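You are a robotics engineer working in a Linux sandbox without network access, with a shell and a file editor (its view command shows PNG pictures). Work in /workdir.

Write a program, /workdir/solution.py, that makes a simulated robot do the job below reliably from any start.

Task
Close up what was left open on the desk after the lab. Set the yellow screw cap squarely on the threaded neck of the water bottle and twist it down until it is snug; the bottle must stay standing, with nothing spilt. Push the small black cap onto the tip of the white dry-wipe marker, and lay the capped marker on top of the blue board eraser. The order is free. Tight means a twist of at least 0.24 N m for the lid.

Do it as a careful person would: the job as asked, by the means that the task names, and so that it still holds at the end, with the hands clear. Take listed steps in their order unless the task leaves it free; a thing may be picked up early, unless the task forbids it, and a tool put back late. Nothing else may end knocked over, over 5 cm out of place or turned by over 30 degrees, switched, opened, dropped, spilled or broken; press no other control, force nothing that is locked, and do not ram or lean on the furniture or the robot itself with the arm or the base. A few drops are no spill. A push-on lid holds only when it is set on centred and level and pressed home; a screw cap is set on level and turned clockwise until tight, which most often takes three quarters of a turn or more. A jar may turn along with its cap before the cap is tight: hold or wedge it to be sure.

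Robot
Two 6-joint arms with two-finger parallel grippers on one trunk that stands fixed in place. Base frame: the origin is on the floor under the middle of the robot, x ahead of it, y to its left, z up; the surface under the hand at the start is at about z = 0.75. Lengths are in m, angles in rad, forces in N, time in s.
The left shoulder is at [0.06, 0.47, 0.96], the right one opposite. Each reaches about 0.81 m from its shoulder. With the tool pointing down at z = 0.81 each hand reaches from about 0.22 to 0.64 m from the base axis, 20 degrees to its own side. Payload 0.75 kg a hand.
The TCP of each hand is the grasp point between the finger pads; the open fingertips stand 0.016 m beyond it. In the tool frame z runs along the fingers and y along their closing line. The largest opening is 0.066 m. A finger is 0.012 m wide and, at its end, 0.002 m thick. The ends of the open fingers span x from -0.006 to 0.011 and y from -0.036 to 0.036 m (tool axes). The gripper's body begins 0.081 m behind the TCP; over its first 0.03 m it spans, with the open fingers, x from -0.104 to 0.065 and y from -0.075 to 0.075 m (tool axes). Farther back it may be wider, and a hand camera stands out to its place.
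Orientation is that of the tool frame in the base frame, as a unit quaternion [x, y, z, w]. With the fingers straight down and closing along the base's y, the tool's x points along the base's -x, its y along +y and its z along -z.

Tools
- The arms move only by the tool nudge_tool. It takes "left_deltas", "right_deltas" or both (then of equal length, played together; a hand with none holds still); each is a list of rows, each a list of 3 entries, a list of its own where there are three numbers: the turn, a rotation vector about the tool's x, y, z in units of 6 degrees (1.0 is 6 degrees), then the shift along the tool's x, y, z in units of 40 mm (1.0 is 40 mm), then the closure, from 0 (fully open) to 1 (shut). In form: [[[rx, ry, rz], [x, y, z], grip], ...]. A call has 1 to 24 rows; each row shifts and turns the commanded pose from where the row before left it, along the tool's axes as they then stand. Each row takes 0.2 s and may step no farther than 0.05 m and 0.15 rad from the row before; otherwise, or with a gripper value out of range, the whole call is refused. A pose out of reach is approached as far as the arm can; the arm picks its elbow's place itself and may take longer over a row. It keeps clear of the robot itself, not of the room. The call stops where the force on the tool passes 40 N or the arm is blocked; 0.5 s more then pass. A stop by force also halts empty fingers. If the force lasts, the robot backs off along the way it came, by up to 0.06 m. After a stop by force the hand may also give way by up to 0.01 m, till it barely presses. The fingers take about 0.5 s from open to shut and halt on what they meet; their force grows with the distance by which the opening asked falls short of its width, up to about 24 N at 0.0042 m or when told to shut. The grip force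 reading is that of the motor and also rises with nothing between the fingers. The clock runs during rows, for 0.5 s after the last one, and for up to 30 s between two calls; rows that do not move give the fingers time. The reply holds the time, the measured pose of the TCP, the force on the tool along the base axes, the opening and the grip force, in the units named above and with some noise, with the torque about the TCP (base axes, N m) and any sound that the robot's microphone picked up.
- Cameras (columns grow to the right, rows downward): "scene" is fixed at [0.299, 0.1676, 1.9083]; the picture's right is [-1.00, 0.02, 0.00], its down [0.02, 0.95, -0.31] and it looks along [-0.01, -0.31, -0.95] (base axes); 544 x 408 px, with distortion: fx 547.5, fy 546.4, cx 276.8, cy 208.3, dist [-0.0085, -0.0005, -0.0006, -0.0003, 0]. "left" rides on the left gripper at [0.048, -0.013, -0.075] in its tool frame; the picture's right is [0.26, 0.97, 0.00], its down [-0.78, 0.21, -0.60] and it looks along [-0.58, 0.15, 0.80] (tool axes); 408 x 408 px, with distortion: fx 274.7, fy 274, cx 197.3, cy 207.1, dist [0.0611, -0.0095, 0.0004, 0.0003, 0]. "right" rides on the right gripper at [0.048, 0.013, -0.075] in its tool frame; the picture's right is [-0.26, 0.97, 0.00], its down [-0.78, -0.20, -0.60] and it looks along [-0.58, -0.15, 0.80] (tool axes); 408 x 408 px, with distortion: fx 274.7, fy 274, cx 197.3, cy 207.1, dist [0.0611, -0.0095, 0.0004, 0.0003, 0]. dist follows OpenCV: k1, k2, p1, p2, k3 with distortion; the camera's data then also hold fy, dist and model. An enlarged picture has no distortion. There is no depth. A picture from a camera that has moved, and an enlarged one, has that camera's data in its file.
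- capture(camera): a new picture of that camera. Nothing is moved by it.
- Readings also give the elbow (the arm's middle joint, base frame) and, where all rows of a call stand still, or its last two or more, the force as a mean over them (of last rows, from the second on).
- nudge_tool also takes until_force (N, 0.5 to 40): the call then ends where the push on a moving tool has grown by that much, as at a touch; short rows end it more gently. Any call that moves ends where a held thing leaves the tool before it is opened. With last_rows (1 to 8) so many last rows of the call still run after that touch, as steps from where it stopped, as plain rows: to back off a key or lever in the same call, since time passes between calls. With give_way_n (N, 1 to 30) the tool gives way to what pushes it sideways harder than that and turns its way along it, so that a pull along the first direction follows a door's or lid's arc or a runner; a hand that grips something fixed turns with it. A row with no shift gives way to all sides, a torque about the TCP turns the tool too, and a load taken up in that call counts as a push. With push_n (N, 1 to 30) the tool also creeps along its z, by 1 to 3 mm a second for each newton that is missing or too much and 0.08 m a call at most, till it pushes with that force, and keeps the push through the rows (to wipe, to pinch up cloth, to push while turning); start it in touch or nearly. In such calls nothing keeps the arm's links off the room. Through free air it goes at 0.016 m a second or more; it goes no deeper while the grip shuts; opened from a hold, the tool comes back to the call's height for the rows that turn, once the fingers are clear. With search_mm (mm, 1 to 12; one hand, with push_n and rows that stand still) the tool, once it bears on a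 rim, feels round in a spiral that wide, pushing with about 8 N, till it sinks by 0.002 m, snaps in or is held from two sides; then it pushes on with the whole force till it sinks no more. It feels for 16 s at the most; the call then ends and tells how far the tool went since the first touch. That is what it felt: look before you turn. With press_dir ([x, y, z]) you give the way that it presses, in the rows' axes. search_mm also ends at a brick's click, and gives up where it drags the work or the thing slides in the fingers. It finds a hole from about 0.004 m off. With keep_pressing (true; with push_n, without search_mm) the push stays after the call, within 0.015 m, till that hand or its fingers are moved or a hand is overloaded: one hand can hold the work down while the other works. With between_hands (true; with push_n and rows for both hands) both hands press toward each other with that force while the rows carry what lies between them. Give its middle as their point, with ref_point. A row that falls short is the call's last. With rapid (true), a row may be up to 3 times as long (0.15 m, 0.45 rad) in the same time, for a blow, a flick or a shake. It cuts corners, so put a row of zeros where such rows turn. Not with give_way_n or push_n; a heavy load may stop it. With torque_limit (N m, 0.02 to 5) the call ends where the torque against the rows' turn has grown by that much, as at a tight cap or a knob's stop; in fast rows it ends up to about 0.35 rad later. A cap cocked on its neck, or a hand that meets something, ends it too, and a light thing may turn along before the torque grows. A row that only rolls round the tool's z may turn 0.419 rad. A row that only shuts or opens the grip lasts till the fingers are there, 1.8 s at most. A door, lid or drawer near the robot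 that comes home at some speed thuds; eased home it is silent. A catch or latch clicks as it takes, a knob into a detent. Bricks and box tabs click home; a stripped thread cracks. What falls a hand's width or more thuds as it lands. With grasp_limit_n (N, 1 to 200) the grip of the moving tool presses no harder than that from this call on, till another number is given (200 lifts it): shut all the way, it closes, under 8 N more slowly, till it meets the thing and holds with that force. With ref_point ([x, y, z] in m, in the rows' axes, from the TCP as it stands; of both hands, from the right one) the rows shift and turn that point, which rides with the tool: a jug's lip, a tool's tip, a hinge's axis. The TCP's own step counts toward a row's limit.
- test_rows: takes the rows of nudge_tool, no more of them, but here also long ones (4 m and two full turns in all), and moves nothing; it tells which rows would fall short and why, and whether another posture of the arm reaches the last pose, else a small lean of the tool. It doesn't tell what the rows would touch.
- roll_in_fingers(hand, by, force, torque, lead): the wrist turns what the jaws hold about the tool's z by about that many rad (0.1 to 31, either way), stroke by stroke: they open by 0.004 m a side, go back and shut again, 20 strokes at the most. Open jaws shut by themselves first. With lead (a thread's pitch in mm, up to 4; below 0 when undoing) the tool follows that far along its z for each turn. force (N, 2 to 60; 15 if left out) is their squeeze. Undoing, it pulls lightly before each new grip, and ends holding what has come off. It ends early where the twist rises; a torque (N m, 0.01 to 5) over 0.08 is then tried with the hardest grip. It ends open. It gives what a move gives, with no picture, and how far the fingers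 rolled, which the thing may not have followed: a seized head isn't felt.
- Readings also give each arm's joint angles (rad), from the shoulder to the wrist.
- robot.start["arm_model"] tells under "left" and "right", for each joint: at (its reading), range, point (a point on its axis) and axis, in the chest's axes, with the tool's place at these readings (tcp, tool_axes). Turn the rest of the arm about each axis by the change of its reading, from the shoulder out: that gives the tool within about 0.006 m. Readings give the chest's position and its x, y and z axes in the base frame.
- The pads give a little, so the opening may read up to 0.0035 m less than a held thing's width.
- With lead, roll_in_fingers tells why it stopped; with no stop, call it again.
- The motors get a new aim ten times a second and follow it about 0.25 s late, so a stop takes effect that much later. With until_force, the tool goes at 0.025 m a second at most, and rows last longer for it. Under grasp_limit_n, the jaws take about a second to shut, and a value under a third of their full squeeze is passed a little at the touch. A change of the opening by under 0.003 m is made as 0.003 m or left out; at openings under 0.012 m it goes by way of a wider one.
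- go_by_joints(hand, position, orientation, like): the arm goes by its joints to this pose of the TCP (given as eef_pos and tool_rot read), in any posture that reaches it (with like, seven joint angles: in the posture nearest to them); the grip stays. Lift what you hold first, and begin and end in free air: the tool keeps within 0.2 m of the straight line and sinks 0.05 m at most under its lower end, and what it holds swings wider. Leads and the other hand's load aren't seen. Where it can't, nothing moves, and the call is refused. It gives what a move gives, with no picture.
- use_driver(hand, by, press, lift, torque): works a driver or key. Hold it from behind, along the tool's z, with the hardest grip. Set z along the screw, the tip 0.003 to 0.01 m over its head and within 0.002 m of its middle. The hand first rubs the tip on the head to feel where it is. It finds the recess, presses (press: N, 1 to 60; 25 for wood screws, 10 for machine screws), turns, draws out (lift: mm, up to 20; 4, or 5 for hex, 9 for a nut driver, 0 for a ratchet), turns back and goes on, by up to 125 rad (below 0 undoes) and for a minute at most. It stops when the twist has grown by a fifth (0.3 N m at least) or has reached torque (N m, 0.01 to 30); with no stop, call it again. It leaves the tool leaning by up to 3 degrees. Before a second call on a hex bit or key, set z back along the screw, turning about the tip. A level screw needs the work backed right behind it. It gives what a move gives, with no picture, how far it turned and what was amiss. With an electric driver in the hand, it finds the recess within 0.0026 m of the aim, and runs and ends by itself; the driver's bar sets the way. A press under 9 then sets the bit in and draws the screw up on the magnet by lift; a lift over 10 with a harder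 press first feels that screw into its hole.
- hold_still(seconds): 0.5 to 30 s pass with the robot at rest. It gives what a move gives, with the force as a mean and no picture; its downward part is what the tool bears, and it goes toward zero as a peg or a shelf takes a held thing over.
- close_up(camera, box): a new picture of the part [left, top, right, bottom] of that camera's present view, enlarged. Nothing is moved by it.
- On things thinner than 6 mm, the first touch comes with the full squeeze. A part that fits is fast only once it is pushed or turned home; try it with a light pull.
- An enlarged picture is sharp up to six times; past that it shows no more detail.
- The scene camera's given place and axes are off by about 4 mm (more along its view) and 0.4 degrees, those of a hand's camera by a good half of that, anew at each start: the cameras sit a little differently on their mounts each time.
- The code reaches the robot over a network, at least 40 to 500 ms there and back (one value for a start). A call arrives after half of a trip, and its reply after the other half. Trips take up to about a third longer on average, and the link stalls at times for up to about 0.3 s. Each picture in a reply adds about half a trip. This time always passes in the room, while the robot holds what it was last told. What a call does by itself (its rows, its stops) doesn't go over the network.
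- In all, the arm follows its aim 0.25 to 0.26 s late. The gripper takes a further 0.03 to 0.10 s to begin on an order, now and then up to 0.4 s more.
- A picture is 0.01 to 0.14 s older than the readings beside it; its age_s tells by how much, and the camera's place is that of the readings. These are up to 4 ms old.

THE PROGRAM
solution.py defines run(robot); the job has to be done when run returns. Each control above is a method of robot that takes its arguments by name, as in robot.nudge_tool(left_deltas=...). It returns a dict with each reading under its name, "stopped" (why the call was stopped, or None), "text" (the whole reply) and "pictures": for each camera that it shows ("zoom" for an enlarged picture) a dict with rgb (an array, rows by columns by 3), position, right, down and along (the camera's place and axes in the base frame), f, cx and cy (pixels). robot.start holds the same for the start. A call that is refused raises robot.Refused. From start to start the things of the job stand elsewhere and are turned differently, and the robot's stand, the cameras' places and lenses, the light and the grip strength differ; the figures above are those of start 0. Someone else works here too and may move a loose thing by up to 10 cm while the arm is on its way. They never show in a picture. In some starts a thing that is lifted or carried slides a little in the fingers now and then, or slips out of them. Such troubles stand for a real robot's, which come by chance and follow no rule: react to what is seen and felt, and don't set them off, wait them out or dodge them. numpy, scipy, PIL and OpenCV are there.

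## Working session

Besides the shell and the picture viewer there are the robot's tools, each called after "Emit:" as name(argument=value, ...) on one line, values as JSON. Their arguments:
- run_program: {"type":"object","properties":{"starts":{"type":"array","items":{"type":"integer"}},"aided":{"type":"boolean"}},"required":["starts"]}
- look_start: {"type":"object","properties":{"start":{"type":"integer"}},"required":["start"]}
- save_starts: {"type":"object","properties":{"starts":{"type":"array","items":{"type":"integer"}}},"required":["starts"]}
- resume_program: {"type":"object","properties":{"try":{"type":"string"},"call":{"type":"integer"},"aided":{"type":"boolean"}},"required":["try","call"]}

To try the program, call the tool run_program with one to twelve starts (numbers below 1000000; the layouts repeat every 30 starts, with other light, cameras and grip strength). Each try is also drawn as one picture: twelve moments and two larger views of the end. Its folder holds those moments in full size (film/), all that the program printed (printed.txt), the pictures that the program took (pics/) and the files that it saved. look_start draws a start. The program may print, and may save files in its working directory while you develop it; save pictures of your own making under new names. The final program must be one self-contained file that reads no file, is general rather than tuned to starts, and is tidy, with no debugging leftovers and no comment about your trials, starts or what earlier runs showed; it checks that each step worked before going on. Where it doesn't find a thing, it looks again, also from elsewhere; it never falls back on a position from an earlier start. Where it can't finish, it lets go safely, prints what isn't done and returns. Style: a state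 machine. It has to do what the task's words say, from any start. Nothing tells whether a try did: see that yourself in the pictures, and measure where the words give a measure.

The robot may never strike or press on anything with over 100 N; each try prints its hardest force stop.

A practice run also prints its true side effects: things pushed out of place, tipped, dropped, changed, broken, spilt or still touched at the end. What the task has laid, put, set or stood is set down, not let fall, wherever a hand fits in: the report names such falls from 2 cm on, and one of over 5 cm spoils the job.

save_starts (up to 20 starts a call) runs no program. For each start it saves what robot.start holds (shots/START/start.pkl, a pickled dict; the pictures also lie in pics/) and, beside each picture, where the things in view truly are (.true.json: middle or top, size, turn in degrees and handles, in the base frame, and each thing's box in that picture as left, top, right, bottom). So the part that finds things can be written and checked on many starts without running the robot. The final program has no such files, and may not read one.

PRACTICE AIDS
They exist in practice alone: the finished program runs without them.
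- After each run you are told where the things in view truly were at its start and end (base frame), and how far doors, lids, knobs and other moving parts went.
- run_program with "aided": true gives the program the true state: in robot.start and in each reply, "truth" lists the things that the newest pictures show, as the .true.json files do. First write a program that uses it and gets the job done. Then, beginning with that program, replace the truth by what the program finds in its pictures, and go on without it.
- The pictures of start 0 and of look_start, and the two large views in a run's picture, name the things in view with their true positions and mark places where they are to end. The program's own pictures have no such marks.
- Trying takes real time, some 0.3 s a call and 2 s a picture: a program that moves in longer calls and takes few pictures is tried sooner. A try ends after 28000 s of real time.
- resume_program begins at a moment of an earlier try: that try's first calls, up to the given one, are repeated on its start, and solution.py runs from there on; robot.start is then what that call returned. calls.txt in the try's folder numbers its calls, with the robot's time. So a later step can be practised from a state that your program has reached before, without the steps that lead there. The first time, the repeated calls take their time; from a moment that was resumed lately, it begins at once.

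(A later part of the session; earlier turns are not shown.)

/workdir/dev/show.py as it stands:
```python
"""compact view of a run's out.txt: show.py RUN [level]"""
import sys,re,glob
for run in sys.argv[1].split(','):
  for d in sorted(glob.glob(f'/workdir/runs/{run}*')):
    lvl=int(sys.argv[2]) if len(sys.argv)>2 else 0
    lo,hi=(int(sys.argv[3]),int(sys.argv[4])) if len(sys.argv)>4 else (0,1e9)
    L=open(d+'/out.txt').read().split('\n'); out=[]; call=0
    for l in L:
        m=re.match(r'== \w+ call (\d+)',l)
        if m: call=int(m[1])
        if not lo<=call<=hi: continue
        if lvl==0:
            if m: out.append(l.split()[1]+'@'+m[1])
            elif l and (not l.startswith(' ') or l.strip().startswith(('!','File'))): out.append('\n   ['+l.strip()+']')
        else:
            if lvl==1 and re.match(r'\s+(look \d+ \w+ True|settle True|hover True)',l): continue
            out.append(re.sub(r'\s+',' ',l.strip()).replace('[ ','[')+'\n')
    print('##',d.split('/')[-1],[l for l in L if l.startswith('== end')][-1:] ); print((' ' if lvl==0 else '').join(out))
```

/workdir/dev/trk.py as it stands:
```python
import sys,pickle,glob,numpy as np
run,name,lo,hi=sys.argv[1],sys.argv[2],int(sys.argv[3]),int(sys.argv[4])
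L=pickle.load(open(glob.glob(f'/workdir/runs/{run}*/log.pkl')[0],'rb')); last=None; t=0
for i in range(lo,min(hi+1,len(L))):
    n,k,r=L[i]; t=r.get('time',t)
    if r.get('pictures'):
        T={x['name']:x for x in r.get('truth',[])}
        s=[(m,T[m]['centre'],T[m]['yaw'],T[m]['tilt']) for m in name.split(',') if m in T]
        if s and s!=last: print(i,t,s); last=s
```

```bash
cd /workdir; cat src/b_vision.py
```

```text
# ------------------------------------------------------------------ pictures

class View:
    """An undistorted picture with the pose of its camera."""

    def __init__(self, picture):
        self.K = np.array([[picture["f"], 0, picture["cx"]],
                           [0, picture.get("fy", picture["f"]), picture["cy"]], [0, 0, 1.0]])
        self.rgb = np.ascontiguousarray(picture["rgb"])
        self.size = self.rgb.shape[1::-1]
        if "dist" in picture:
            maps = cv2.initUndistortRectifyMap(self.K, np.array(picture["dist"], float), None,
                                               self.K, self.size, cv2.CV_32FC1)
            self.rgb = cv2.remap(self.rgb, *maps, cv2.INTER_CUBIC)
        axes = np.array([picture["right"], picture["down"], picture["along"]]).T
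        self.pose = Pose(picture["position"], Rotation.from_matrix(axes).as_matrix())
        self.hidden = np.zeros(self.size[::-1], bool)
        wood = self.rgb[is_wood(self.rgb)]
        self.wood = np.median(wood, 0) if len(wood) > 500 else np.array([190.0, 145.0, 105.0])

    def project(self, points):
        d = self.pose.local(points) @ self.K.T
        return d[..., :2] / np.maximum(d[..., 2:], 1e-4)

    def rays(self, pixels):
        pixels = np.asarray(pixels, float)
        straight = np.concatenate([pixels, np.ones_like(pixels[..., :1])], -1)
        return straight @ np.linalg.inv(self.K).T @ self.pose.R.T

    def on_level(self, pixels, z=DESK_Z):
        d = self.rays(pixels)
        return self.pose.p + d * (z - self.pose.p[2]) / np.minimum(d[..., 2:], -1e-6)

    def homography(self, z=DESK_Z):
        x, y, height = self.pose.p
        return self.K @ self.pose.R.T @ np.array([[1, 0, -x], [0, 1, -y], [0, 0, z - height]])

    def pixels(self):
        return np.stack(np.meshgrid(np.arange(self.size[0]), np.arange(self.size[1])), -1)

    def pixel_size(self, point):
        return np.maximum(self.pose.local(point)[..., 2], 0.01) / self.K[0, 0]

    def shows(self, points, margin=3):
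        u = np.round(self.project(np.atleast_2d(points))).astype(int)
        inside = np.all((u >= margin) & (u < np.array(self.size) - margin), -1)
        inside[inside] = ~self.hidden[u[inside, 1], u[inside, 0]]
        return inside

    def colours(self, points):
        pixels = self.project(points).astype(np.float32)
        return cv2.remap(self.rgb, pixels[None, :, 0], pixels[None, :, 1], cv2.INTER_LINEAR)[0].astype(np.float32)

    def hide(self, points, margin):
        """Marks the outline of a convex part as hiding what lies behind it."""
        points = points[self.pose.local(points)[:, 2] > 5 * MM]
        if len(points) >= 3:
            hull = cv2.convexHull(np.clip(self.project(points), -2e4, 2e4).astype(np.int32))
            mask = cv2.fillConvexPoly(np.zeros(self.hidden.shape, np.uint8), hull, 1)
            self.hidden = self.hidden | grow(mask, 2 * margin + 1)


def shrink(mask, n):
    return cv2.erode(mask.astype(np.uint8), np.ones((n, n), np.uint8), borderValue=0) > 0


def grow(mask, n):
    return cv2.dilate(mask.astype(np.uint8), np.ones((n, n), np.uint8)) > 0


def blur(image, sigma, mask=None):
    if mask is None:
        return cv2.GaussianBlur(image, (0, 0), sigma)
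    weight = mask.astype(np.float32)
    return blur(image * weight, sigma) / (blur(weight, sigma) + 1e-4)


def channels(rgb):
    return np.moveaxis(np.asarray(rgb, np.float32), -1, 0)


def is_wood(rgb):
    r, g, b = channels(blur(rgb, 1.0))
    return (r > 60) & (r - b > 0.13 * r) & (r > 1.04 * g) & (b > 0.3 * r)


def lightness(rgb):
    return np.log(np.maximum(np.asarray(rgb, np.float32) @ np.float32([0.2, 0.45, 0.35]), 0) + 10)


def grain(shade, mask):
    detail = blur(shade, 0.8, mask) - blur(shade, 4.0, mask)
    contrast = np.sqrt(blur(detail * detail, 12, mask) + 0.004 ** 2)
    return np.clip(detail / contrast, -2.5, 2.5) * mask


class DeskMap:
    """The desk top's wood grain seen from above. It tells where a hand camera truly is."""

    CELL, ORIGIN, SIZE = 0.5 * MM, np.array([0.05, -0.7]), (1800, 2000)

    def __init__(self):
        self.to_metres = np.array([[self.CELL, 0, self.ORIGIN[0]],
                                   [0, self.CELL, self.ORIGIN[1]], [0, 0, 1]])
        self.shade = np.zeros(self.SIZE[::-1], np.float32)
        self.wood = np.zeros(self.SIZE[::-1], bool)

    def add(self, view):
        """Fills in the wood that this view shows and the map lacks."""
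        warp = view.homography() @ self.to_metres
        rays = view.rays(view.pixels())
        sharp = (DESK_Z - view.pose.p[2]) / np.minimum(rays[..., 2], -1e-6) < 1.6 * MM * view.K[0, 0]
        usable = shrink(is_wood(view.rgb) & ~view.hidden & sharp, 5).astype(np.uint8)
        wood = cv2.warpPerspective(usable, warp, self.SIZE, flags=cv2.WARP_INVERSE_MAP) > 0
        shade = cv2.warpPerspective(lightness(view.rgb), warp, self.SIZE,
                                    flags=cv2.INTER_CUBIC | cv2.WARP_INVERSE_MAP)
        coarse = blur(shade[::4, ::4].copy(), 5, wood[::4, ::4])
        new = wood & ~self.wood
        self.shade[new] = (shade - cv2.resize(coarse, self.SIZE))[new]
        self.wood |= wood

    def expected(self, view):
        """The grain as this view should show it, and where it is known."""
        warp = view.homography() @ self.to_metres
        triple = np.array([[3, 0, 1], [0, 3, 1], [0, 0, 1.0]])
        large = cv2.warpPerspective(self.shade, triple @ warp, (3 * view.size[0], 3 * view.size[1]))
        shade = cv2.resize(large, view.size, interpolation=cv2.INTER_AREA)
        known = cv2.warpPerspective(self.wood.astype(np.uint8), warp, view.size,
                                    flags=cv2.INTER_NEAREST) > 0
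        rays = view.rays(view.pixels())
        known &= rays[..., 2] < -0.25 * np.linalg.norm(rays, axis=-1)
        return grain(shade, known), known

    def match_patches(self, view, seen, wood, reach, half=18, step=14):
        """Moves the view's pose to where most patches of grain agree; gives their number."""
        expected = np.pad(self.expected(view)[0], reach)
        cover = cv2.blur(wood.astype(np.float32), (2 * half + 1,) * 2)
        pairs = []
        for y in range(half, view.size[1] - half, step):
            for x in range(half, view.size[0] - half, step):
                if cover[y, x] < 0.85:
                    continue
                patch = seen[y - half:y + half + 1, x - half:x + half + 1]
                window = expected[y - half:y + half + 2 * reach + 1, x - half:x + half + 2 * reach + 1]
                score = cv2.matchTemplate(window, patch, cv2.TM_CCORR) / ((patch * patch).sum() + 1)
                row, column = np.unravel_index(score.argmax(), score.shape)
                if score[row, column] > 0.35:
                    pairs.append((x, y, x + column - reach, y + row - reach))
        if len(pairs) < 12:
            return 0
        pairs = np.array(pairs, float)
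        pixels, points = pairs[:, :2].copy(), view.on_level(pairs[:, 2:])
        found, _, _, agreeing = cv2.solvePnPRansac(
            points, pixels, view.K, None, iterationsCount=1500, reprojectionError=2.0,
            confidence=0.9999, flags=cv2.SOLVEPNP_AP3P)
        if not found or len(agreeing) < 10:
            return 0
        pixels, points, start = pixels[agreeing.ravel()], points[agreeing.ravel()], view.pose

        def misfit(x):
            view.pose = start.moved(x[:3], x[3:])
            return np.r_[(view.project(points) - pixels).ravel(), x[:3] / 0.01, x[3:] / 0.05]

        misfit(least_squares(misfit, np.zeros(6)).x)
        return len(agreeing)

    def align(self, view, seen, wood):
        """Polishes the view's pose pixel by pixel; gives the share that matches and the pose's covariance."""
        local = view.rays(view.pixels()) @ view.pose.R
        seen_slope = np.gradient(seen)
        for _ in range(8):
            expected, known = self.expected(view)
            use = shrink(known & wood, 3)
            if use.sum() < 5000:
                break
            likeness = blur(expected * seen, 8, use) / np.sqrt(
                blur(expected ** 2, 8, use) * blur(seen ** 2, 8, use) + 1e-6)
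            x, y = local[use, 0], local[use, 1]
            nearness = local[use] @ view.pose.R[2] / (DESK_Z - view.pose.p[2])
            zero = np.zeros_like(x)
            across = np.stack([nearness, zero, -x * nearness, -x * y, 1 + x * x, -y], -1)
            along = np.stack([zero, nearness, -y * nearness, -1 - y * y, x * y, x], -1)
            first, second = (view.K[0, 0] * (gx[use, None] * across + gy[use, None] * along)
                             for gy, gx in (np.gradient(expected), seen_slope))
            weight = np.clip(likeness[use, None], 0, 1) ** 3
            normal = (first * weight).T @ second
            normal = (normal + normal.T) / 2
            if np.linalg.eigvalsh(normal)[0] <= 0:
                break
            step = np.linalg.solve(normal, ((first + second) / 2 * weight).T @ (seen - expected)[use])
            view.pose = view.pose.moved(view.pose.R @ step[:3], view.pose.R @ step[3:])
            if step @ normal @ step < 2:
                good, axes = likeness[use] > 0.6, np.kron(np.eye(2), view.pose.R)
                return good.mean() * (good.sum() > 4000), 10 * axes @ np.linalg.inv(normal) @ axes.T
        return 0.0, None

    def locate(self, view):
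        """Corrects the view's pose in place; gives its covariance, or None and leaves the pose."""
        wood = shrink(is_wood(view.rgb) & ~view.hidden, 7)
        seen, guess = grain(lightness(view.rgb), wood), view.pose
        matches = [(0.45, None, guess)]
        for reaches in ((6,), (45, 6)):
            view.pose = guess
            if all(self.match_patches(view, seen, wood, reach) for reach in reaches):
                matches.append((*self.align(view, seen, wood), view.pose))
            if matches[-1][0] > 0.7:
                break
        _, covariance, view.pose = max(matches, key=lambda match: match[0])
        return covariance


# ----------------------------------------------------------- fitting outlines

def yellowness(rgb):
    r, g, b = channels(rgb)
    return (np.minimum(r, 1.25 * g) - b - 1.5 * np.maximum(r - 1.25 * g, 0)) / (r + b + 30)


def redness(rgb):
    r, _, b = channels(rgb)
    return (r - b) / (r + b + 30)


def whiteness(rgb):
    return 0.5 * np.log(np.maximum(channels(rgb)[2], 0) + 10) - 2 * np.abs(redness(rgb))


def blackness(rgb):
    return -0.5 * np.log(np.maximum(channels(rgb)[0], 0) + 15)


def yellow_edge(inner, outer):
    return yellowness(inner) - yellowness(outer)


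def black_edge(inner, outer):
    return blackness(inner) - blackness(outer)


def grey_edge(inner, outer):
    return redness(outer) - redness(inner)


def white_edge(inner, outer):
    """White plastic in the shade may be duller than what lies behind it; so any change of colour counts a little."""
    r, g, b = channels(np.log(np.maximum(inner, 0) + 10) - np.log(np.maximum(outer, 0) + 10))
    change = np.sqrt((0.6 * g) ** 2 + (0.7 * (r - b)) ** 2 + (1.5 * (r + b - 2 * g)) ** 2)
    pale = np.clip((whiteness(inner) - 1.5) / 0.3, 0, 1)
    return np.maximum(whiteness(inner) - whiteness(outer), pale * np.minimum(1.5 * change, 0.12 + 0.4 * change))


def ring(radius, z, n=48):
    a = np.linspace(0, 2 * np.pi, n, endpoint=False)
    return np.stack([radius * np.cos(a), radius * np.sin(a), np.full(n, z)], -1)


def turned(*profile):
    """Points on a round body about z, from (radius, z) pairs in millimetres."""
    return np.vstack([ring(r * MM, z * MM) for r, z in profile])


class Outline:
    """The outline of a convex body, where the edge's `score` is `least` or more; `keep` picks a part of it."""

    def __init__(self, body, score, least, keep=None):
        self.body, self.score, self.least, self.keep = body, score, least, keep

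    def edges(self, view, pose):
        """Points of the body that lie on the edge in this view, with the edge's normals."""
        pixels = view.project(pose.place(self.body))
        order = cv2.convexHull(pixels.astype(np.float32), returnPoints=False).ravel()
        order = np.r_[order, order[0]]
        sides = np.diff(pixels[order], axis=0)
        lengths = np.linalg.norm(sides, axis=1) + 1e-9
        ends = np.cumsum(lengths)
        at = np.linspace(0, ends[-1], int(np.clip(ends[-1] / 2.5, 24, 220)), endpoint=False)
        side = np.searchsorted(ends, at, side="right")
        share = (1 - (ends[side] - at) / lengths[side])[:, None]
        points = self.body[order[side]] * (1 - share) + self.body[order[side + 1]] * share
        normals = np.stack([sides[side, 1], -sides[side, 0]], -1) / lengths[side, None]
        outward = np.sum(normals * (pixels[order[side]] - pixels.mean(0)), 1) > 0
        kept = slice(None) if self.keep is None else self.keep(points, pose.local(view.pose.p))
        return points[kept], np.where(outward[:, None], normals, -normals)[kept]


class Border:
    """A line around a round body, with the outer side of its edge along z (`way` 1) or against it (-1)."""

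    def __init__(self, radius, z, way, score, least):
        self.body, self.way, self.score, self.least = turned((radius, z)), way, score, least

    def edges(self, view, pose):
        eye = pose.local(view.pose.p) - self.body
        outward = self.body * [1, 1, 0] / self.body[0, 0]
        points = self.body[np.sum(eye * outward, 1) > 0.45 * np.linalg.norm(eye[:, :2], axis=1)]
        pixels, around, along = (view.project(pose.place(points + step))
                                 for step in (0, 0.01 * np.cross(UP, points), self.way * 0.1 * MM * UP))
        normals = (around - pixels)[:, ::-1] * [1, -1]
        normals *= np.sign(np.sum(normals * (along - pixels), 1, keepdims=True))
        return points, normals / (np.linalg.norm(normals, axis=1, keepdims=True) + 1e-9)


def find_edges(view, pixels, normals, score, reach, least):
    """How far along each normal the edge lies; NaN where none shows."""
    steps = np.arange(-2 * reach - 7, 2 * reach + 8) / 2
    at = (pixels[:, None] + normals[:, None] * steps[:, None]).astype(np.float32)
    colours = cv2.remap(view.rgb.astype(np.float32), at[..., 0], at[..., 1], cv2.INTER_LINEAR)
    blocked = cv2.remap(view.hidden.astype(np.uint8), at[..., 0], at[..., 1], cv2.INTER_NEAREST,
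                        borderValue=1)
    fall = score((colours[:, 2:-12] + colours[:, 4:-10]) / 2, (colours[:, 10:-4] + colours[:, 12:-2]) / 2)
    fall[grow_along(blocked, 9)[:, 7:-7]] = 0
    best = np.argmax(fall * np.exp(-0.5 * (steps[7:-7] / (1.2 * reach + 1)) ** 2), axis=1)
    rows = np.arange(len(best))
    window = colours[rows[:, None], best[:, None] + np.arange(1, 14)]
    inner, outer = window[:, :2].mean(1), window[:, -2:].mean(1)
    contrast = inner - outer
    share = np.einsum("nkc,nc->nk", window - outer[:, None], contrast) / (
        np.sum(contrast ** 2, 1, keepdims=True) + 1)
    offset = steps[best + 7] + (np.clip(share, 0, 1).sum(1) - 6.5) / 2
    return np.where(fall[rows, best] > least, offset, np.nan)


def grow_along(mask, n):
    return cv2.dilate(mask.astype(np.uint8), np.ones((1, n), np.uint8)) > 0


class Fit:
    """A fitted pose, the share of the outline in sight, and the share of that which agreed."""

    def __init__(self, pose, in_sight=0.0, agreed=0.0):
        self.pose, self.in_sight, self.agreed = pose, in_sight, agreed

    def holds(self, in_sight=0.5, agreed=0.6):
        return self.in_sight >= in_sight and self.agreed >= agreed


def fit_outline(views, parts, pose_of, spread, search):
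    """Fits the pose `pose_of(x)` so that the parts' edges lie on edges in the views.

    `spread` tells how far each x may be from zero and `search` how far, in metres, an edge may
    be from its place. Blur and light make outlines swell or shrink a little; that is fitted too.
    Neighbouring edge points err alike, so the spread is given more weight against them.
    """
    spread = np.r_[spread, 0.3 * MM]
    x = np.zeros(len(spread))
    for search_share in (1.0, 0.5, 0.25, 0.0, 0.0):
        pose, found, total, in_sight = pose_of(x[:-1]), [], 0, 0
        for view in views:
            if view.pose.local(pose.p)[2] < 0.02:
                continue
            size = view.pixel_size(pose.p)
            reach = int(np.clip(search * search_share / size, 2, 40))
            for part in parts:
                points, normals = part.edges(view, pose)
                total += len(points)
                shown = view.shows(pose.place(points)) if len(points) else np.zeros(0, bool)
                if not shown.any():
                    continue
                points, normals = points[shown], normals[shown]
                pixels = view.project(pose.place(points))
                swelling = isinstance(part, Outline) / view.pixel_size(pose.place(points))
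                pixels = pixels + normals * x[-1] * swelling[:, None]
                offset = find_edges(view, pixels, normals, part.score, reach, part.least)
                ok = ~np.isnan(offset)
                in_sight += len(points)
                found.append((view, points[ok], normals[ok], pixels[ok] + normals[ok] * offset[ok, None],
                              swelling[ok], max(0.5, 0.25 * MM / size)))
        if sum(len(entry[1]) for entry in found) < 8:
            return Fit(pose)

        def distances(y):
            placed = pose_of(y[:-1])
            return np.concatenate([(np.sum((v.project(placed.place(p)) - e) * n, 1) + y[-1] * s) / noise
                                   for v, p, n, e, s, noise in found])

        softness = 1 + 6 * search_share

        def misfit(y):
            d = distances(y)
            return np.r_[np.sign(d) * softness * np.sqrt(np.log1p((d / softness) ** 2)), 6 * y / spread]

        x = least_squares(misfit, x, x_scale=spread, max_nfev=25).x
    return Fit(pose_of(x[:-1]), in_sight / total, np.sum(np.abs(distances(x)) < 2.2) / in_sight)
```

```bash
cd /workdir; cat src/e_plan.py; python dev/show.py 027 0 | head -120
```

```text
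# ------------------------------------------------------------------ planning

PADS = np.array([3.5, 0.0, 11.0]) * MM
BACK_OFF = 0.04
PLATFORM_TOP = 0.834


def hold(angle, spot, depth):
    """A thing's pose in the tool frame: its axis at `angle` from the fingers', the pads `spot` along it."""
    axes = rot_y(angle)
    return Pose([PADS[0], 0, depth] - spot * axes[:, 2], axes)


def top_hold(tips):
    """A hold from straight above, with the fingertips so high over the thing's foot."""
    return hold(np.pi, tips, FINGERTIP)


def side_holds(shape, degrees, spots):
    """Holds across a round thing that keep the fingertips off the desk while it lies."""
    reach = min(shape.radius, 9.5 * MM) - 2 * MM
    return [hold(a, spot, FINGERTIP - (reach - 5 * MM * abs(np.cos(a))) / abs(np.sin(a)))
            for a in np.array(degrees) * DEG for spot in spots]


def width_in(shape, held):
    """How wide the thing is between the pads."""
    return 2 * np.interp(held.local(PADS)[2], shape.heights, shape.radii)


def opening_for(shape, held):
    return min(width_in(shape, held) + 0.016, FULL_OPENING)


def is_bottle(shape):
    return shape in (BOTTLE, CLOSED_BOTTLE)


def lift_for(shape):
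    return 0.009 if is_bottle(shape) else 0.045


def tool_for(pose, held, closing):
    """The tool pose that has a round thing at `pose`, with the fingers closing about along `closing`."""
    return Pose(pose.p, frame(pose.axis, closing)) @ Pose(held.p, frame(held.axis, [0, 1, 0])).inverse()


def tools_for(pose, held):
    if abs(pose.axis[2]) > 0.9:
        lines = [heading(a) for a in np.arange(0, 2 * np.pi, np.pi / 12)]
    else:
        lines = [pose.R[:, 0], -pose.R[:, 0]]
    return [tool for tool in (tool_for(pose, held, line) for line in lines) if tool.axis[2] < -0.1]


def backed(tool, distance=BACK_OFF):
    return tool.moved(-distance * tool.axis)


def raised(tool, distance):
    return tool.moved(distance * UP)


Grasp = namedtuple("Grasp", "held tool ease")
Transfer = namedtuple("Transfer", "thing grasp goal tool support")


class Room:
    """What stands where, and which poses and ways of the arms keep clear of it."""

    def __init__(self, things):
        self.things = things
        self.bare, self.platform_edge = None, 0.19
        self.other_arm = None
        self.patience = 0
        self.random = np.random.default_rng(0)

    @contextmanager
    def supposing(self, thing, pose):
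        actual, thing.pose = thing.pose, pose
        try:
            yield
        finally:
            thing.pose = actual

    def mind(self, arm, tool):
        """Takes the arm that does not move, at this tool pose, as an obstacle."""
        points = arm.bulk(joints_for(arm.shoulder, tool), tool, FULL_OPENING)[0]
        skin = points[-10:, None] + 0.04 * np.vstack([np.eye(3), -np.eye(3)])
        self.other_arm = cKDTree(np.vstack([points, skin.reshape(-1, 3)]))

    def placed(self):
        return [thing for thing in self.things if thing.pose is not None]

    def unblocked(self, view, thing, support=None):
        """The view, with the other things marked that stand in front of this one."""
        def distance(other):
            return np.linalg.norm(other.middle - view.pose.p)

        return without(view, [other for other in self.placed()
                              if other is not support and distance(other) < distance(thing)])

    def find_platform(self, views):
        """Measures where the edge of the robot's own platform lies on the desk map."""
        rim = Outline(box(30, 130, 0, 0), grey_edge, 0.06,
                      lambda points, eye: (points[:, 0] > 0.0299) & (np.abs(points[:, 1]) < 0.129))
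        fit = fit_outline(views, [rim], lambda x: Pose([0.147 + x[0], -0.34, PLATFORM_TOP]), [0.05], 0.02)
        if fit.holds(0.1, 0.6):
            self.platform_edge = fit.pose.p[0] + 0.034

    def map_bare_desk(self, views):
        """Notes for each place how far the bare desk top reaches around it; the job's things don't count."""
        bare = Grid.votes(views, lambda rgb, wood: is_wood(rgb), DESK_Z) > 0.4
        for thing in self.placed():
            bare |= (thing.gap(Grid.points(DESK_Z + 5 * MM)) < 0.012).reshape(bare.shape)
        bare = shrink(grow(bare, 7), 7)
        self.bare = cv2.distanceTransform(bare.astype(np.uint8), cv2.DIST_L2, 5) * Grid.CELL

    def spots(self, thing, needed, ample, near):
        """Places on the desk with `needed` room around them; roomy ones (up to `ample`) and near ones first."""
        points = Grid.points(DESK_Z + 5 * MM).reshape(*Grid.SIZE[::-1], 3)[::8, ::8].reshape(-1, 3)
        with self.supposing(thing, None):
            room = np.minimum(Grid.read(self.bare, points), self.gap(points, arms=False))
        merit = np.minimum(room, ample) - 0.1 * np.linalg.norm(near[:2] - points[:, :2], axis=1)
        return [points[k] for k in np.argsort(-merit) if room[k] >= needed]

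    def gap(self, points, support=None, arms=True):
        """The distance of points from the things, the robot's platform, and the rim of the working space."""
        x, y, z = points.T
        gaps = [corner_gap(x - self.platform_edge, z - PLATFORM_TOP), corner_gap(y + 0.495, z - 0.94),
                np.minimum(0.67 - x - y, 1.14 - x + y) / np.sqrt(2)]
        gaps += [thing.gap(points) for thing in self.placed() if thing is not support]
        if arms and self.other_arm is not None:
            gaps.append(self.other_arm.query(points, distance_upper_bound=0.09)[0] - 0.012)
        return np.min(gaps, 0)

    @staticmethod
    def posture(arm, tool):
        """Joint angles for a tool pose if the arm takes it with ease, else None."""
        q = joints_for(arm.shoulder, tool)
        if q is None or np.any(q < JOINT_LOW + 0.14) or np.any(q > JOINT_HIGH - 0.14):
            return None
        return q if q[2] > 0.86 and q[4] > 0.26 and abs(q[3]) < 2.45 else None

    def clearance(self, arm, tool, opening, load=None, support=None, q=None):
        """How much more room than needed the arm and its load (points in the tool frame) have."""
        q = self.posture(arm, tool) if q is None else q
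        if q is None:
            return -1.0
        points, beside, above = arm.bulk(q, tool, opening)
        low = points[:, 2] - DESK_Z if support is None else np.minimum(points[:, 2] - DESK_Z, support.gap(points))
        spare, headroom = np.min(self.gap(points, support) - beside), np.min(low - above)
        if load is not None:
            carried = tool.place(load)
            spare = min(spare, np.min(self.gap(carried, support)) - 5 * MM)
            headroom = min(headroom, carried[:, 2].min() - DESK_Z + 3 * MM)
            if Grid.read(self.bare, carried.mean(0))[0] <= 0:
                headroom = min(headroom, -2 * MM)
        return spare if headroom >= 0 else min(spare, headroom)

    def ease(self, arm, thing, held, tool, support=None):
        """How well the hand can take the thing, or leave it, at this tool pose; None if it cannot."""
        q, opening = self.posture(arm, tool), opening_for(thing.shape, held)
        if q is None:
            return None
        with self.supposing(thing, tool @ held):
            if any(self.clearance(arm, backed(tool, d), opening, None, support) < 0 for d in (0, 0.02, BACK_OFF)):
                return None
        with self.supposing(thing, None):
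            spare = min(self.clearance(arm, raised(tool, d), opening, held.place(thing.shape.points), support)
                        for d in (0, lift_for(thing.shape)))
        if spare < 0:
            return None
        return min(spare, 0.02) / 0.02 + min(q[4], 0.7) + min(q[2], 1.1) - 0.1 * abs(q[3]) - 0.03 * abs(q[5])

    def grasps(self, arm, thing, holds, support=None, allowed=None):
        """The ways to take a thing while the hand's camera looks down on it, the easiest first."""
        found = []
        for rank, held in enumerate(holds):
            for tool in tools_for(thing.pose, held):
                if (tool @ arm.camera).axis[2] < -0.3 and (allowed is None or allowed(tool)):
                    ease = self.ease(arm, thing, held, tool, support)
                    if ease is not None:
                        found.append(Grasp(held, tool, ease - 0.03 * rank))
        return sorted(found, key=lambda grasp: -grasp.ease)

    def transfer(self, arm, thing, grasps, goals, support=None, then=None):
        """A way to move the thing to the first of the goals from which `then` is possible; or None."""
        lift = lift_for(thing.shape)
        for goal in goals if grasps else []:
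            self.patience -= 1
            if self.patience < 0:
                break
            options = []
            for grasp, tool in self.pairings(thing, grasps, goal):
                ease = self.ease(arm, thing, grasp.held, tool, support)
                if ease is not None:
                    options.append((grasp.ease + ease - 0.1 * effort(arm, grasp.tool, tool), grasp, tool))
            with self.supposing(thing, goal):
                if not options or (then is not None and not then()):
                    continue
            for _, grasp, tool in sorted(options, key=lambda option: -option[0])[:3]:
                with self.supposing(thing, None):
                    if self.route(arm, raised(grasp.tool, lift), raised(tool, lift), width_in(thing.shape, grasp.held),
                                  grasp.held.place(thing.shape.points), 120, is_bottle(thing.shape)):
                        return Transfer(thing, grasp, goal, tool, support)
        return None

    @staticmethod
    def pairings(thing, grasps, goal):
        """Grasps, each with a tool pose that has the thing at the goal. The bottle is never turned."""
        if is_bottle(thing.shape):
            return [(grasp, grasp.tool.moved(goal.p - thing.pose.p)) for grasp in grasps[:6]]
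        return [(grasp, tool) for grasp in grasps[:14] for tool in tools_for(goal, grasp.held)]

    def is_clear(self, arm, legs, start, goal, opening, load, margin):
        """Whether a way is clear; the margin is reached only at some distance from its ends."""
        poses = [pose for leg in legs for pose in leg]
        slack = min(0.0, self.clearance(arm, start, opening, load, q=joints_for(arm.shoulder, start)))
        for index in self.random.permutation(len(poses)):
            pose = poses[index]
            q = joints_for(arm.shoulder, pose)
            if q is None or q[2] < 0.78 or q[4] < 0.2 or np.any(q < JOINT_LOW + 0.1) or np.any(q > JOINT_HIGH - 0.1):
                return False
            gone, left = (np.linalg.norm(pose.gap_to(end) * [1, 1, 1, 0.1, 0.1, 0.1]) for end in (start, goal))
            if self.clearance(arm, pose, opening, load, q=q) < min(margin, 0.2 * left, 0.2 * gone + slack) - 1e-4:
                return False
        return True

    def detours(self, arm, start, goal, tries, level):
        """Lists of waypoints, from plain and low ones to wide and, unless `level`, high ones."""
        direct = leg_between(arm, start, goal)
        top = max(start.p[2], goal.p[2])
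        yield []
        for attempt in range(tries if direct else 0):
            wide, high = 0.02 + 0.002 * (attempt % 55), 0 if level else 0.003 * max(0, min(attempt - 40, 100))
            if attempt % 4 == 0 and top + high > min(start.p[2], goal.p[2]) + 0.02:
                points = [raised(end, top + high - end.p[2]) for end in (start, goal)]
                points = [pose.moved(flat(arm.shoulder - pose.p) * self.random.uniform(0, wide)) for pose in points]
            else:
                picks = sorted(self.random.integers(len(direct), size=1 + attempt % 2))
                points = [direct[k].moved(flat(self.random.normal(0, wide, 3)) + UP * self.random.uniform(
                    0, top + high - direct[k].p[2] + 1e-6), UP * self.random.normal(0, 6 * wide)) for k in picks]
            yield points

    def route(self, arm, start, goal, opening, load=None, tries=800, level=False):
        """A clear way between two tool poses as a list of legs, or None."""
        for attempt, points in enumerate(self.detours(arm, start, goal, tries, level)):
            stops = [start, *points, goal]
            legs = [leg_between(arm, first, second) for first, second in zip(stops, stops[1:])]
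            if all(legs) and self.is_clear(arm, legs, start, goal, opening, load, 8 * MM if attempt < 200 else 2 * MM):
                return legs
        return None


def effort(arm, first, second):
    return np.abs(joints_for(arm.shoulder, first) - joints_for(arm.shoulder, second)).sum()


def leg_between(arm, first, second):
    """Tool poses on a straight line, turned as they are when the joints go evenly."""
    q0, q1 = joints_for(arm.shoulder, first), joints_for(arm.shoulder, second)
    if q0 is None or q1 is None:
        return []
    count = int(max(np.linalg.norm(second.p - first.p) / 0.025, np.linalg.norm(q1 - q0) / 0.13)) + 1
    return [Pose(first.p + t * (second.p - first.p), chain(arm.shoulder, q0 + t * (q1 - q0))[0].R)
            for t in np.arange(1, count + 1) / count]


## 027_start1 ['== end call 277 t 383.6 real 508']
start@0 survey@4 lay_down@17 lay_down@59 stand_up@104 lay_down@142 lay_down@181 stand_up@229 end@277
## 027_start14 ['== end call 209 t 336.0 real 440']
start@0 survey@6 lay_down@19 stand_up@69 lay_down@119 stand_up@161 end@209
## 027_start18 ['== end call 206 t 320.0 real 416']
start@0 survey@6 lay_down@19 stand_up@62 lay_down@109 stand_up@157 end@206
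## 027_start9 ['== end call 126 t 173.2 real 247']
start@0 survey@6 
   [no plan marker cap] lay_down@26 stand_up@80 end@126
```

```bash
cd /workdir; python dev/trk.py 027_start14 "board eraser,water bottle" 0 400 | head -40; cat dev/ov.py
```

```text
0 0.0 [('board eraser', [0.267, -0.196, 0.764], 3.0, 0), ('water bottle', [0.458, -0.33, 0.856], -97.0, 0)]
122 195.2 [('board eraser', [0.331, -0.268, 0.764], 7.0, 0), ('water bottle', [0.458, -0.33, 0.856], -97.0, 0)]
131 207.8 [('board eraser', [0.332, -0.263, 0.764], 4.0, 0), ('water bottle', [0.458, -0.33, 0.856], -97.0, 0)]
import sys; sys.path.insert(0,'/workdir/dev')
from core import *
import pickle
def overlay(view,parts,pose,size=400,pad=0.12,text=''):
    pts=np.vstack([view.project(pose.place(p.body)) for p in parts]); pts=np.clip(pts,0,view.size[0]); lo,hi=pts.min(0),pts.max(0); c=(lo+hi)/2; h=max((hi-lo).max()*(0.5+pad),8)
    s=size/(2*h); M=np.array([[s,0,size/2-s*c[0]],[0,s,size/2-s*c[1]]])
    im=cv2.warpAffine(view.rgb,M,(size,size),flags=cv2.INTER_CUBIC)
    for part in parts:
        p,n=part.edges(view,pose)
        if not len(p): continue
        k=view.shows(pose.place(p))
        u=view.project(pose.place(p))
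        step=max(1,int(len(u)/70))
        for a in (u[k]@M[:,:2].T+M[:,2])[::step]: cv2.circle(im,(int(a[0]*16),int(a[1]*16)),16,(255,0,255),-1,cv2.LINE_AA,4)
    cv2.putText(im,text,(3,14),0,0.45,(255,0,0),1); return im
def sheet(ims,cols,out='/workdir/dev/o.png'):
    ims=list(ims); ims+= [np.zeros_like(ims[0])]*(-len(ims)%cols)
    cv2.imwrite(out,np.vstack([np.hstack(ims[i:i+cols]) for i in range(0,len(ims),cols)])[...,::-1])
```

```bash
cd /workdir; python dev/show.py 027_start14 1 112 135 | cut -c1-200; ls runs/027_start14; cat runs/027_start14/printed.txt | tail -20
```

```text
## 027_start14 ['== end call 209 t 336.0 real 440']
== lay_down call 119 screw cap
screw cap pick p[0.257, -0.313, 0.764] lean45 az150 q[2.2 0.6 1.1 0.3] | put p[0.374, -0.074, 0.776] lean45 az-45 q[1.1 -0.7 1.4 2.2]
fit 123 fit_resting [0.87 -0.16 0. ] [0. 0. 0.] 1.00 0.97
grip 129 0.0306 30.2
fit 131 sight_in_hand [-0.17 0.26 -1.05] [0.2 0.3 0.01] 0.72 0.86
in hand True moved [-0.5 0.13 0.98] [-0.01 0.36 -0.02] middle [254.32 -307.49 800.83] tilt 178.9 az 23
truth screw cap [0.245, -0.311, 0.802] yaw -45.0 tilt 1 [0.795, 0.809]
fit 135 sight_in_hand [0.41 -0.15 -0.32] [0.02 0.02 0.01] 0.71 0.37
in hand False moved [0. 0. 0.] [0. 0. 0.] middle [380.46 -81.84 806. ] tilt 89.5 az -45
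truth screw cap [0.371, -0.085, 0.805] yaw -138.0 tilt 91 [0.785, 0.824]
truth screw cap [0.376, -0.08, 0.766] yaw 48.0 tilt 90 [0.748, 0.784]
believed [380.98 -80.92 765.7 ]
fit 149 fit_resting [4.92 3.34 0. ] [0. 0. 2.8] 1.00 0.83
fit 152 fit_resting [-0.16 -0.19 0. ] [0. 0. 0.2] 1.00 0.85
fit 154 fit_resting [0.05 0.01 0. ] [0. 0. 0.06] 1.00 0.82
fit 158 fit_resting [-0.04 -0.31 0. ] [0. 0. 0.66] 0.85 0.98
fit 161 fit_resting [0.89 -0.48 0. ] [0. 0. -0.2] 1.00 0.85
truth screw cap [0.376, -0.08, 0.766] yaw 48.0 tilt 90 [0.748, 0.784]

calls.txt
cases.pkl
desk.pkl
film
film.png
fits0.png
fits1.png
log.pkl
out.txt
pics
printed.txt
snap_0.pkl
snap_6.pkl
solution.py
```

```bash
cd /workdir; cat src/c_arm.py
```

```text
# ---------------------------------------------------------------------- arms

FULL_OPENING = 0.066
POSE_WEIGHT = np.diag([1, 1, 1, 0.07, 0.07, 0.07])
FINGERTIP = 0.016
CAMERA_SEAT = {
    "left": Pose([0.048, -0.013, -0.075], [[0.2566, -0.7762, -0.5759], [0.9665, 0.2061, 0.1529],
                                           [0.0, -0.5958, 0.8031]]),
    "right": Pose([0.048, 0.013, -0.075], [[-0.2566, -0.7762, -0.5759], [0.9665, -0.2061, -0.1529],
                                           [0.0, -0.5958, 0.8031]]),
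}
FINGER = np.array([(-72, -20, 22, 5, 26), (-46, -28, 33, 5, 26), (-10, -9, 17, 2, 13), (16, -1.3, 8.8, 0, 2)]) * MM
HAND_BOXES = np.array([(-22, 20, -75, 75, -96, -72), (20, 64, -25, 25, -90, -66), (-35, 20, -25, 25, -130, -95),
                       (-104, -40, -25, 25, -135, -98), (-24, 24, -30, 30, -200, -130)]) * MM


def finger_shape(side, opening):
    """Points on one finger in the tool frame, from its sections (z, x from, x to, y from, y to)."""
    points = []
    for z in np.r_[-72, -59, -46, -34, -22, -10, -1, 8, 16] * MM:
        x0, x1, y0, y1 = (np.interp(z, FINGER[:, 0], FINGER[:, k]) for k in range(1, 5))
        points += [[x, side * (opening / 2 + y), z] for x in np.linspace(x0, x1, 4) for y in (y0, y1)]
    return np.array(points)


@lru_cache(maxsize=None)
def hand_shape(opening_mm):
    """Points on the hand; the room that each needs beside things, and above what it works on."""
    points = [finger_shape(side, opening_mm * MM) for side in (-1, 1)]
    for limits in HAND_BOXES.reshape(-1, 3, 2):
        steps = [np.linspace(low, high, int((high - low) / 0.016) + 2) for low, high in limits]
        grid = np.stack(np.meshgrid(*steps), -1).reshape(-1, 3)
        points.append(grid[np.any(np.isclose(grid, limits[:, 0]) | np.isclose(grid, limits[:, 1]), 1)])
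    points = np.vstack(points)
    height = FINGERTIP - points[:, 2]
    return points, np.interp(height, [0, 0.08], [3 * MM, 8 * MM]), np.interp(height, [0, 0.08], [MM, 8 * MM])


class ArmModel:
    """Learns from located pictures where the tool truly is for given joint readings.

    The unknowns are the frame's shift and turn, the joints' zero errors, their sag under the
    arm's weight, and a small error of the tool frame.
    """

    SPREAD = np.r_[[0.008] * 3, [0.008] * 3, [0.015] * 3, [0.04] * 3, 0.002, 0.002, 0.02, 0.02,
                   [0.001] * 3, [0.005] * 3]
    NOISE = np.diag(np.r_[[0.35 * MM] * 3, [0.1 * DEG] * 3] ** 2)

    def __init__(self, shoulder):
        self.shoulder = shoulder
        self.x, self.covariance = np.zeros(len(self.SPREAD)), np.diag(self.SPREAD ** 2)
        self.last_q, self.last_rest = np.zeros(6), np.zeros(6)

    def smooth(self, q, x):
        tool, points, axes = chain(self.shoulder, q)
        masses = np.array([(points[1] + points[2]) / 2, (points[2] + points[3]) / 2,
                           points[3] + 0.08 * tool.axis])
        true_q = q + x[6:12]
        for joint, first, give in zip((1, 2, 3, 4), (0, 1, 2, 2), x[12:16]):
            lever = (masses[first:] - points[joint]).sum(0)
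            true_q[joint] += give * 8.0 * (lever[0] * axes[joint, 1] - lever[1] * axes[joint, 0])
        pose = chain(self.shoulder, true_q)[0] @ Pose(x[16:19], turn(x[19:22]))
        middle, frame_turn = np.array([0.4, -0.2, DESK_Z]), turn(x[3:6])
        return Pose(middle + x[:3] + frame_turn @ (pose.p - middle), frame_turn @ pose.R)

    def tool(self, q):
        rest = self.last_rest * np.exp(-np.sum((q - self.last_q) ** 2) / 0.6 ** 2)
        return self.smooth(q, self.x).moved(rest[:3], rest[3:])

    def joints(self, tool):
        """The joint readings at which the tool truly stands at this pose, or None."""
        q = joints_for(self.shoulder, tool)
        if q is None:
            return None
        for _ in range(6):
            gap = self.tool(q).gap_to(tool)
            if np.abs(gap).max() < 1e-4:
                break
            q = q + damped_step(jacobian(self.shoulder, q), gap, 0.004)
        return q

    def learn(self, q, tool, covariance):
        """Takes in a measured tool pose, unless it contradicts all that is known."""
        expected = self.smooth(q, self.x)
        slopes = np.array([expected.gap_to(self.smooth(q, self.x + 1e-4 * e)) / 1e-4
                           for e in np.eye(len(self.x))]).T
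        spread = slopes @ self.covariance @ slopes.T + self.NOISE + covariance
        surprise = expected.gap_to(tool)
        if surprise @ np.linalg.solve(spread + 60 * self.NOISE, surprise) > 40:
            return False
        gain = self.covariance @ slopes.T @ np.linalg.inv(spread)
        self.x = self.x + gain @ surprise
        self.covariance = self.covariance - gain @ slopes @ self.covariance
        rest = self.smooth(q, self.x).gap_to(tool)
        self.last_q, self.last_rest = q, 4 * self.NOISE @ np.linalg.solve(4 * self.NOISE + covariance, rest)
        return True


def damped_step(slopes, gap, damping):
    weight = np.r_[1, 1, 1, 0.2, 0.2, 0.2]
    a = slopes * weight[:, None]
    return np.linalg.solve(a.T @ a + damping ** 2 * np.eye(6), a.T @ (gap * weight))


class Arm:
    """One arm, moved in true coordinates, with its joints' friction made up for."""

    LEAD = np.array([[-2, -33, -6, -1, -6, -4], [2, 3, 2, 4, 2, 3]]) * 1e-3
    STIFFNESS = np.array([100.0, 280.0, 240.0, 15.0, 37.0, 10.0])

    def __init__(self, robot, side, desk):
        self.robot, self.side, self.desk = robot, side, desk
        start, model = robot.start, robot.start["arm_model"][side]
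        self.shoulder = np.array(start["chest position"]).round(2) + model["point"][1]
        self.signs = np.ones(6) if model["axis"][0][2] > 0 else np.array([-1, 1, 1, -1, 1, -1.0])
        self.model = ArmModel(self.shoulder)
        self.camera, self.first_view = CAMERA_SEAT[side], View(start["pictures"][side])
        self.lead = self.LEAD.copy()
        self.closure, self.seated = 0.0, False
        self.sightings, self.doubted = [], []
        self.weight, self.heard = 0.0, ""
        self.read(start)
        self.command = self.q.copy()
        self.sent = chain(self.shoulder, self.q)[0]
        self.load = np.zeros(6)

    def read(self, reply):
        self.reply = reply
        self.heard += str(reply.get("heard", ""))
        degrees = np.round(np.array(reply[self.side + "_joint angles"])[[0, 1, 3, 4, 5, 6]] / DEG, 1)
        rough = degrees * DEG * self.signs
        self.measured = Pose(reply[self.side + "_eef_pos"],
                             Rotation.from_quat(reply[self.side + "_tool_rot"]).as_matrix())
        trust = np.r_[[6.0] * 3, [0.55] * 3]
        slopes = jacobian(self.shoulder, rough) * trust[:, None]
        gap = chain(self.shoulder, rough)[0].gap_to(self.measured) * trust
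        self.q = rough + np.linalg.solve(slopes.T @ slopes + np.eye(6), slopes.T @ gap)
        self.opening = reply[self.side + "_width"]
        self.force = np.array(reply[self.side + "_force"])
        self.twist = -np.dot(reply[self.side + "_wrist_torque"], self.measured.axis)

    @property
    def pose(self):
        return self.model.tool(self.q)

    def reset_command(self):
        self.command, self.sent, self.load = self.q.copy(), self.measured, np.zeros(6)

    def rows_to(self, commands):
        rows = []
        for q in commands:
            goal = chain(self.shoulder, q)[0]
            gap = self.sent.gap_to(goal)
            count = int(max(np.linalg.norm(gap[:3]) / 0.048, np.linalg.norm(gap[3:]) / 0.145)) + 1
            for left in range(count, 0, -1):
                following = self.sent.toward(goal, 1 / left)
                step = self.sent.inverse() @ following
                rows.append([(turn_of(step.R) / (6 * DEG)).tolist(), (step.p / 0.04).tolist(), self.closure])
                self.sent = following
            self.command = q
        return rows

    def still(self, count):
        return [[[0, 0, 0], [0, 0, 0], self.closure]] * count

    def play(self, rows, **options):
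        for first in range(0, len(rows), 24):
            reply = self.robot.nudge_tool(**{self.side + "_deltas": rows[first:first + 24]}, **options)
            self.read(reply)
            if reply["stopped"] or "out of reach" in reply["text"]:
                self.reset_command()
                raise Setback(f"the {self.side} arm was stopped: {reply['stopped'] or 'out of reach'}")

    def strain(self, q, push):
        """How far the joints give when the tool bears down with so many newtons."""
        return -jacobian(self.shoulder, q)[2] * (push - self.weight) / self.STIFFNESS

    def follow(self, path):
        """Moves through joint angles in free air, and learns the shoulder's friction on the way."""
        offset = np.clip(self.command - self.q - self.load, *self.lead)
        previous, commands = self.q, []
        for q in path:
            moves = np.abs(q - previous) > 1.5e-3
            offset = np.where(moves, np.where(q > previous, self.lead[1], self.lead[0]), offset)
            previous, self.load = np.where(moves, q, previous), self.strain(q, 0)
            commands.append(q + offset + self.load)
        last_step = path[-1][1] - (path[-2] if len(path) > 1 else self.q)[1]
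        self.play(self.rows_to(commands) + self.still(1))
        if abs(last_step) > 4e-3 and not self.weight:
            way = int(last_step > 0)
            seen = np.clip(self.command[1] - self.q[1] - self.LEAD[way, 1], -0.015, 0.015) + self.LEAD[way, 1]
            self.lead[way, 1] += 0.4 * (seen - self.lead[way, 1])

    def joints(self, tool):
        q = self.model.joints(tool)
        if q is None or np.any(q < JOINT_LOW + 0.02) or np.any(q > JOINT_HIGH - 0.02):
            raise Setback(f"the {self.side} arm cannot reach a pose")
        return q

    def move(self, goal, step=0.02):
        """Moves straight to a tool pose."""
        start = self.pose
        count = int(np.linalg.norm(start.gap_to(goal) * [1, 1, 1, 0.25, 0.25, 0.25]) / step) + 1
        self.follow([self.joints(start.toward(goal, (index + 1) / count)) for index in range(count)])

    def dip(self, depth):
        """Lowers the tool by the shoulder alone, which disturbs its place least."""
        command = self.command.copy()
        command[1] = self.q[1] - depth / jacobian(self.shoulder, self.q)[2, 1] + self.lead[1, 1] + self.load[1]
        self.play(self.rows_to([(self.command + command) / 2, command]) + self.still(1))

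    def bear(self, goal, push):
        """Bears down with about so many newtons, at any height, and steers toward the rest of the goal."""
        q = self.joints(goal.moved(UP * (self.pose.p[2] - goal.p[2])))
        load = self.strain(q, push)
        command = self.command + 0.6 * (q - self.q) + load - self.load
        command[1], command[5], self.load = self.q[1] + self.lead[1, 1] + load[1], q[5], load
        self.play(self.rows_to([(self.command + command) / 2, command]) + self.still(2))

    def relax(self):
        """Takes the strain out of the joints, so that the hand stays where it is when it lets go."""
        self.load = np.zeros(6)
        self.play(self.rows_to([self.q + self.lead.mean(0)]) + self.still(1))

    def settle(self, goal, within, weight=POSE_WEIGHT, tries=12):
        """Trims the pose until its weighted gap to the goal is within so much."""
        for attempt in range(tries):
            gap = weight @ self.pose.gap_to(goal)
            if np.linalg.norm(gap) < within * (1 + attempt / tries):
                return True
            slopes = weight @ jacobian(self.shoulder, self.q)
            offset = self.command[1] - self.q[1] - self.load[1]
            for reluctance in (0.02, 0.25):
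                damping = np.diag([0.02, reluctance, 0.02, 0.01, 0.01, 0.01]) ** 2
                step = np.linalg.solve(slopes.T @ slopes + damping, slopes.T @ gap)
                slack = self.lead[int(step[1] > 0), 1] - offset
                if abs(slack) < 0.015:
                    break
            else:
                step[1] = step[1] + slack / 0.7 if abs(step[1]) > 1.5e-3 else 0
            self.play(self.rows_to([self.command + 0.7 * step]) + self.still(1))
        return False

    def hover(self, goal, height, within, point=(0, 0, 0), tries=12):
        """Comes to rest about so far above the goal, where a dip takes this point of the tool to its place."""
        arc = jacobian(self.shoulder, self.joints(goal))[:, 1]
        arc = arc / arc[2]
        weight = POSE_WEIGHT @ lever(goal.R @ point) @ (np.eye(6) - np.outer(arc, np.eye(6)[2]))
        above = goal.moved(height * arc[:3], height * arc[3:])
        for attempt in range(tries):
            gap = self.pose.gap_to(above)
            if np.linalg.norm(weight @ gap) > 6 * MM or not -4 * MM < gap[2] < height - 1.5 * MM:
                self.move(above, 0.005)
                continue
            if np.linalg.norm(weight @ gap) < within * (1 + attempt / tries):
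                return True
            slopes = np.vstack([weight, 0.07 * np.eye(6)[2]]) @ jacobian(self.shoulder, self.q) * [1, 0, 1, 1, 1, 1]
            step = np.linalg.solve(slopes.T @ slopes + 0.01 ** 2 * np.eye(6), slopes.T @ np.r_[weight @ gap, 0.07 * gap[2]])
            command = self.command + 0.7 * step
            command[1] = self.q[1] + self.lead[:, 1].mean() + self.load[1]
            self.play(self.rows_to([command]) + self.still(1))
        return False

    def grip(self, opening, limit=200):
        closure = float(np.clip(1 - opening / FULL_OPENING, 0, 1))
        if closure != self.closure:
            self.closure = closure
            self.play(self.still(3), grasp_limit_n=limit)

    def picture(self, around=None, width=None):
        """A picture of this hand's camera, placed by the model; enlarged around a point if given."""
        whole = self.preview(self.pose)
        size = np.array(whole.size)
        window = np.r_[0, 0, size]
        if around is not None:
            half = np.clip(width / 2 / whole.pixel_size(around), size[0] / 12, size[0] / 2)
            middle = np.clip(whole.project(around), half, size - half)
            window = np.r_[middle - half, middle + half]
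        view = View(self.robot.close_up(camera=self.side, box=[int(v) for v in window])["pictures"]["zoom"])
        view.pose = whole.pose
        return view

    def preview(self, tool):
        """The camera's field of view at a tool pose, with the fingers in it."""
        view = copy.copy(self.first_view)
        view.pose = tool @ self.camera
        self.hide_fingers(view)
        return view

    def hide_fingers(self, view):
        tool = view.pose @ self.camera.inverse()
        for side in (-1, 1):
            view.hide(tool.place(finger_shape(side, self.opening)), int(1 + view.K[0, 0] / 200))

    def look(self, around=None, width=None):
        """Takes a picture. A whole picture also finds the hand's true pose on the desk map."""
        view = self.picture(around, width)
        if around is None and not self.seated and self.opening > FULL_OPENING - MM:
            self.seat_camera(view)
        self.hide_fingers(view)
        if around is None:
            covariance = self.desk.locate(view)
            if covariance is None or not self.take_in(self.q, view.pose, covariance):
                view.pose = self.pose @ self.camera
            if len(self.doubted) > max(1, min(len(self.sightings), 3)):
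                self.relearn(self.doubted)
        return view

    def take_in(self, q, camera, covariance):
        """Lets the model learn from a located picture; tells whether it fits what the model knew."""
        tool = camera @ self.camera.inverse()
        carry = lever(tool.p - camera.p)
        fits = self.model.learn(q, tool, carry @ covariance @ carry.T)
        if fits:
            self.sightings.append((q, camera, covariance))
        self.doubted = [] if fits else self.doubted + [(q, camera, covariance)]
        return fits

    def relearn(self, sightings):
        self.model, self.sightings, self.doubted = ArmModel(self.shoulder), [], []
        for sighting in sightings:
            self.take_in(*sighting)

    def seat_camera(self, view):
        """Finds how the camera truly sits on the hand, from the open fingertips in its picture."""
        view.pose = self.camera
        far = np.sign(-self.camera.p[1])
        parts = []
        for side, (inner, outer) in ((far, (-4.6, 13.9)), (-far, (-2.5, 14.9))):
            corners = [(-1.2, 16), (8.8, 16), (outer, 0), (inner, 0)]
            body = np.array([[x * MM, side * self.opening / 2, z * MM] for x, z in corners])
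            parts.append(Outline(body, black_edge, 0.12, lambda points, eye: points[:, 2] > 2 * MM))
        fit = fit_outline([view], parts, lambda x: Pose(x[:3], turn(x[3:])),
                          np.r_[[4 * MM] * 3, [0.1 * DEG] * 3], 7 * MM)
        if fit.holds(0.9, 0.85):
            self.camera, self.seated = fit.pose.inverse() @ self.camera, True
            self.relearn(self.sightings)
        view.pose = self.pose @ self.camera

    def bulk(self, q, tool, opening):
        """Points on the hand and forearm, with the room that each needs beside things and above the desk."""
        points, beside, above = hand_shape(round(opening / MM))
        elbow = self.shoulder + rot_z(q[0]) @ rot_y(q[1]) @ UPPER_ARM
        forearm = np.linspace(tool.p - HAND * tool.axis, elbow, 10)
        return np.vstack([tool.place(points), forearm]), np.r_[beside, [0.05] * 10], np.r_[above, [0.05] * 10]
```

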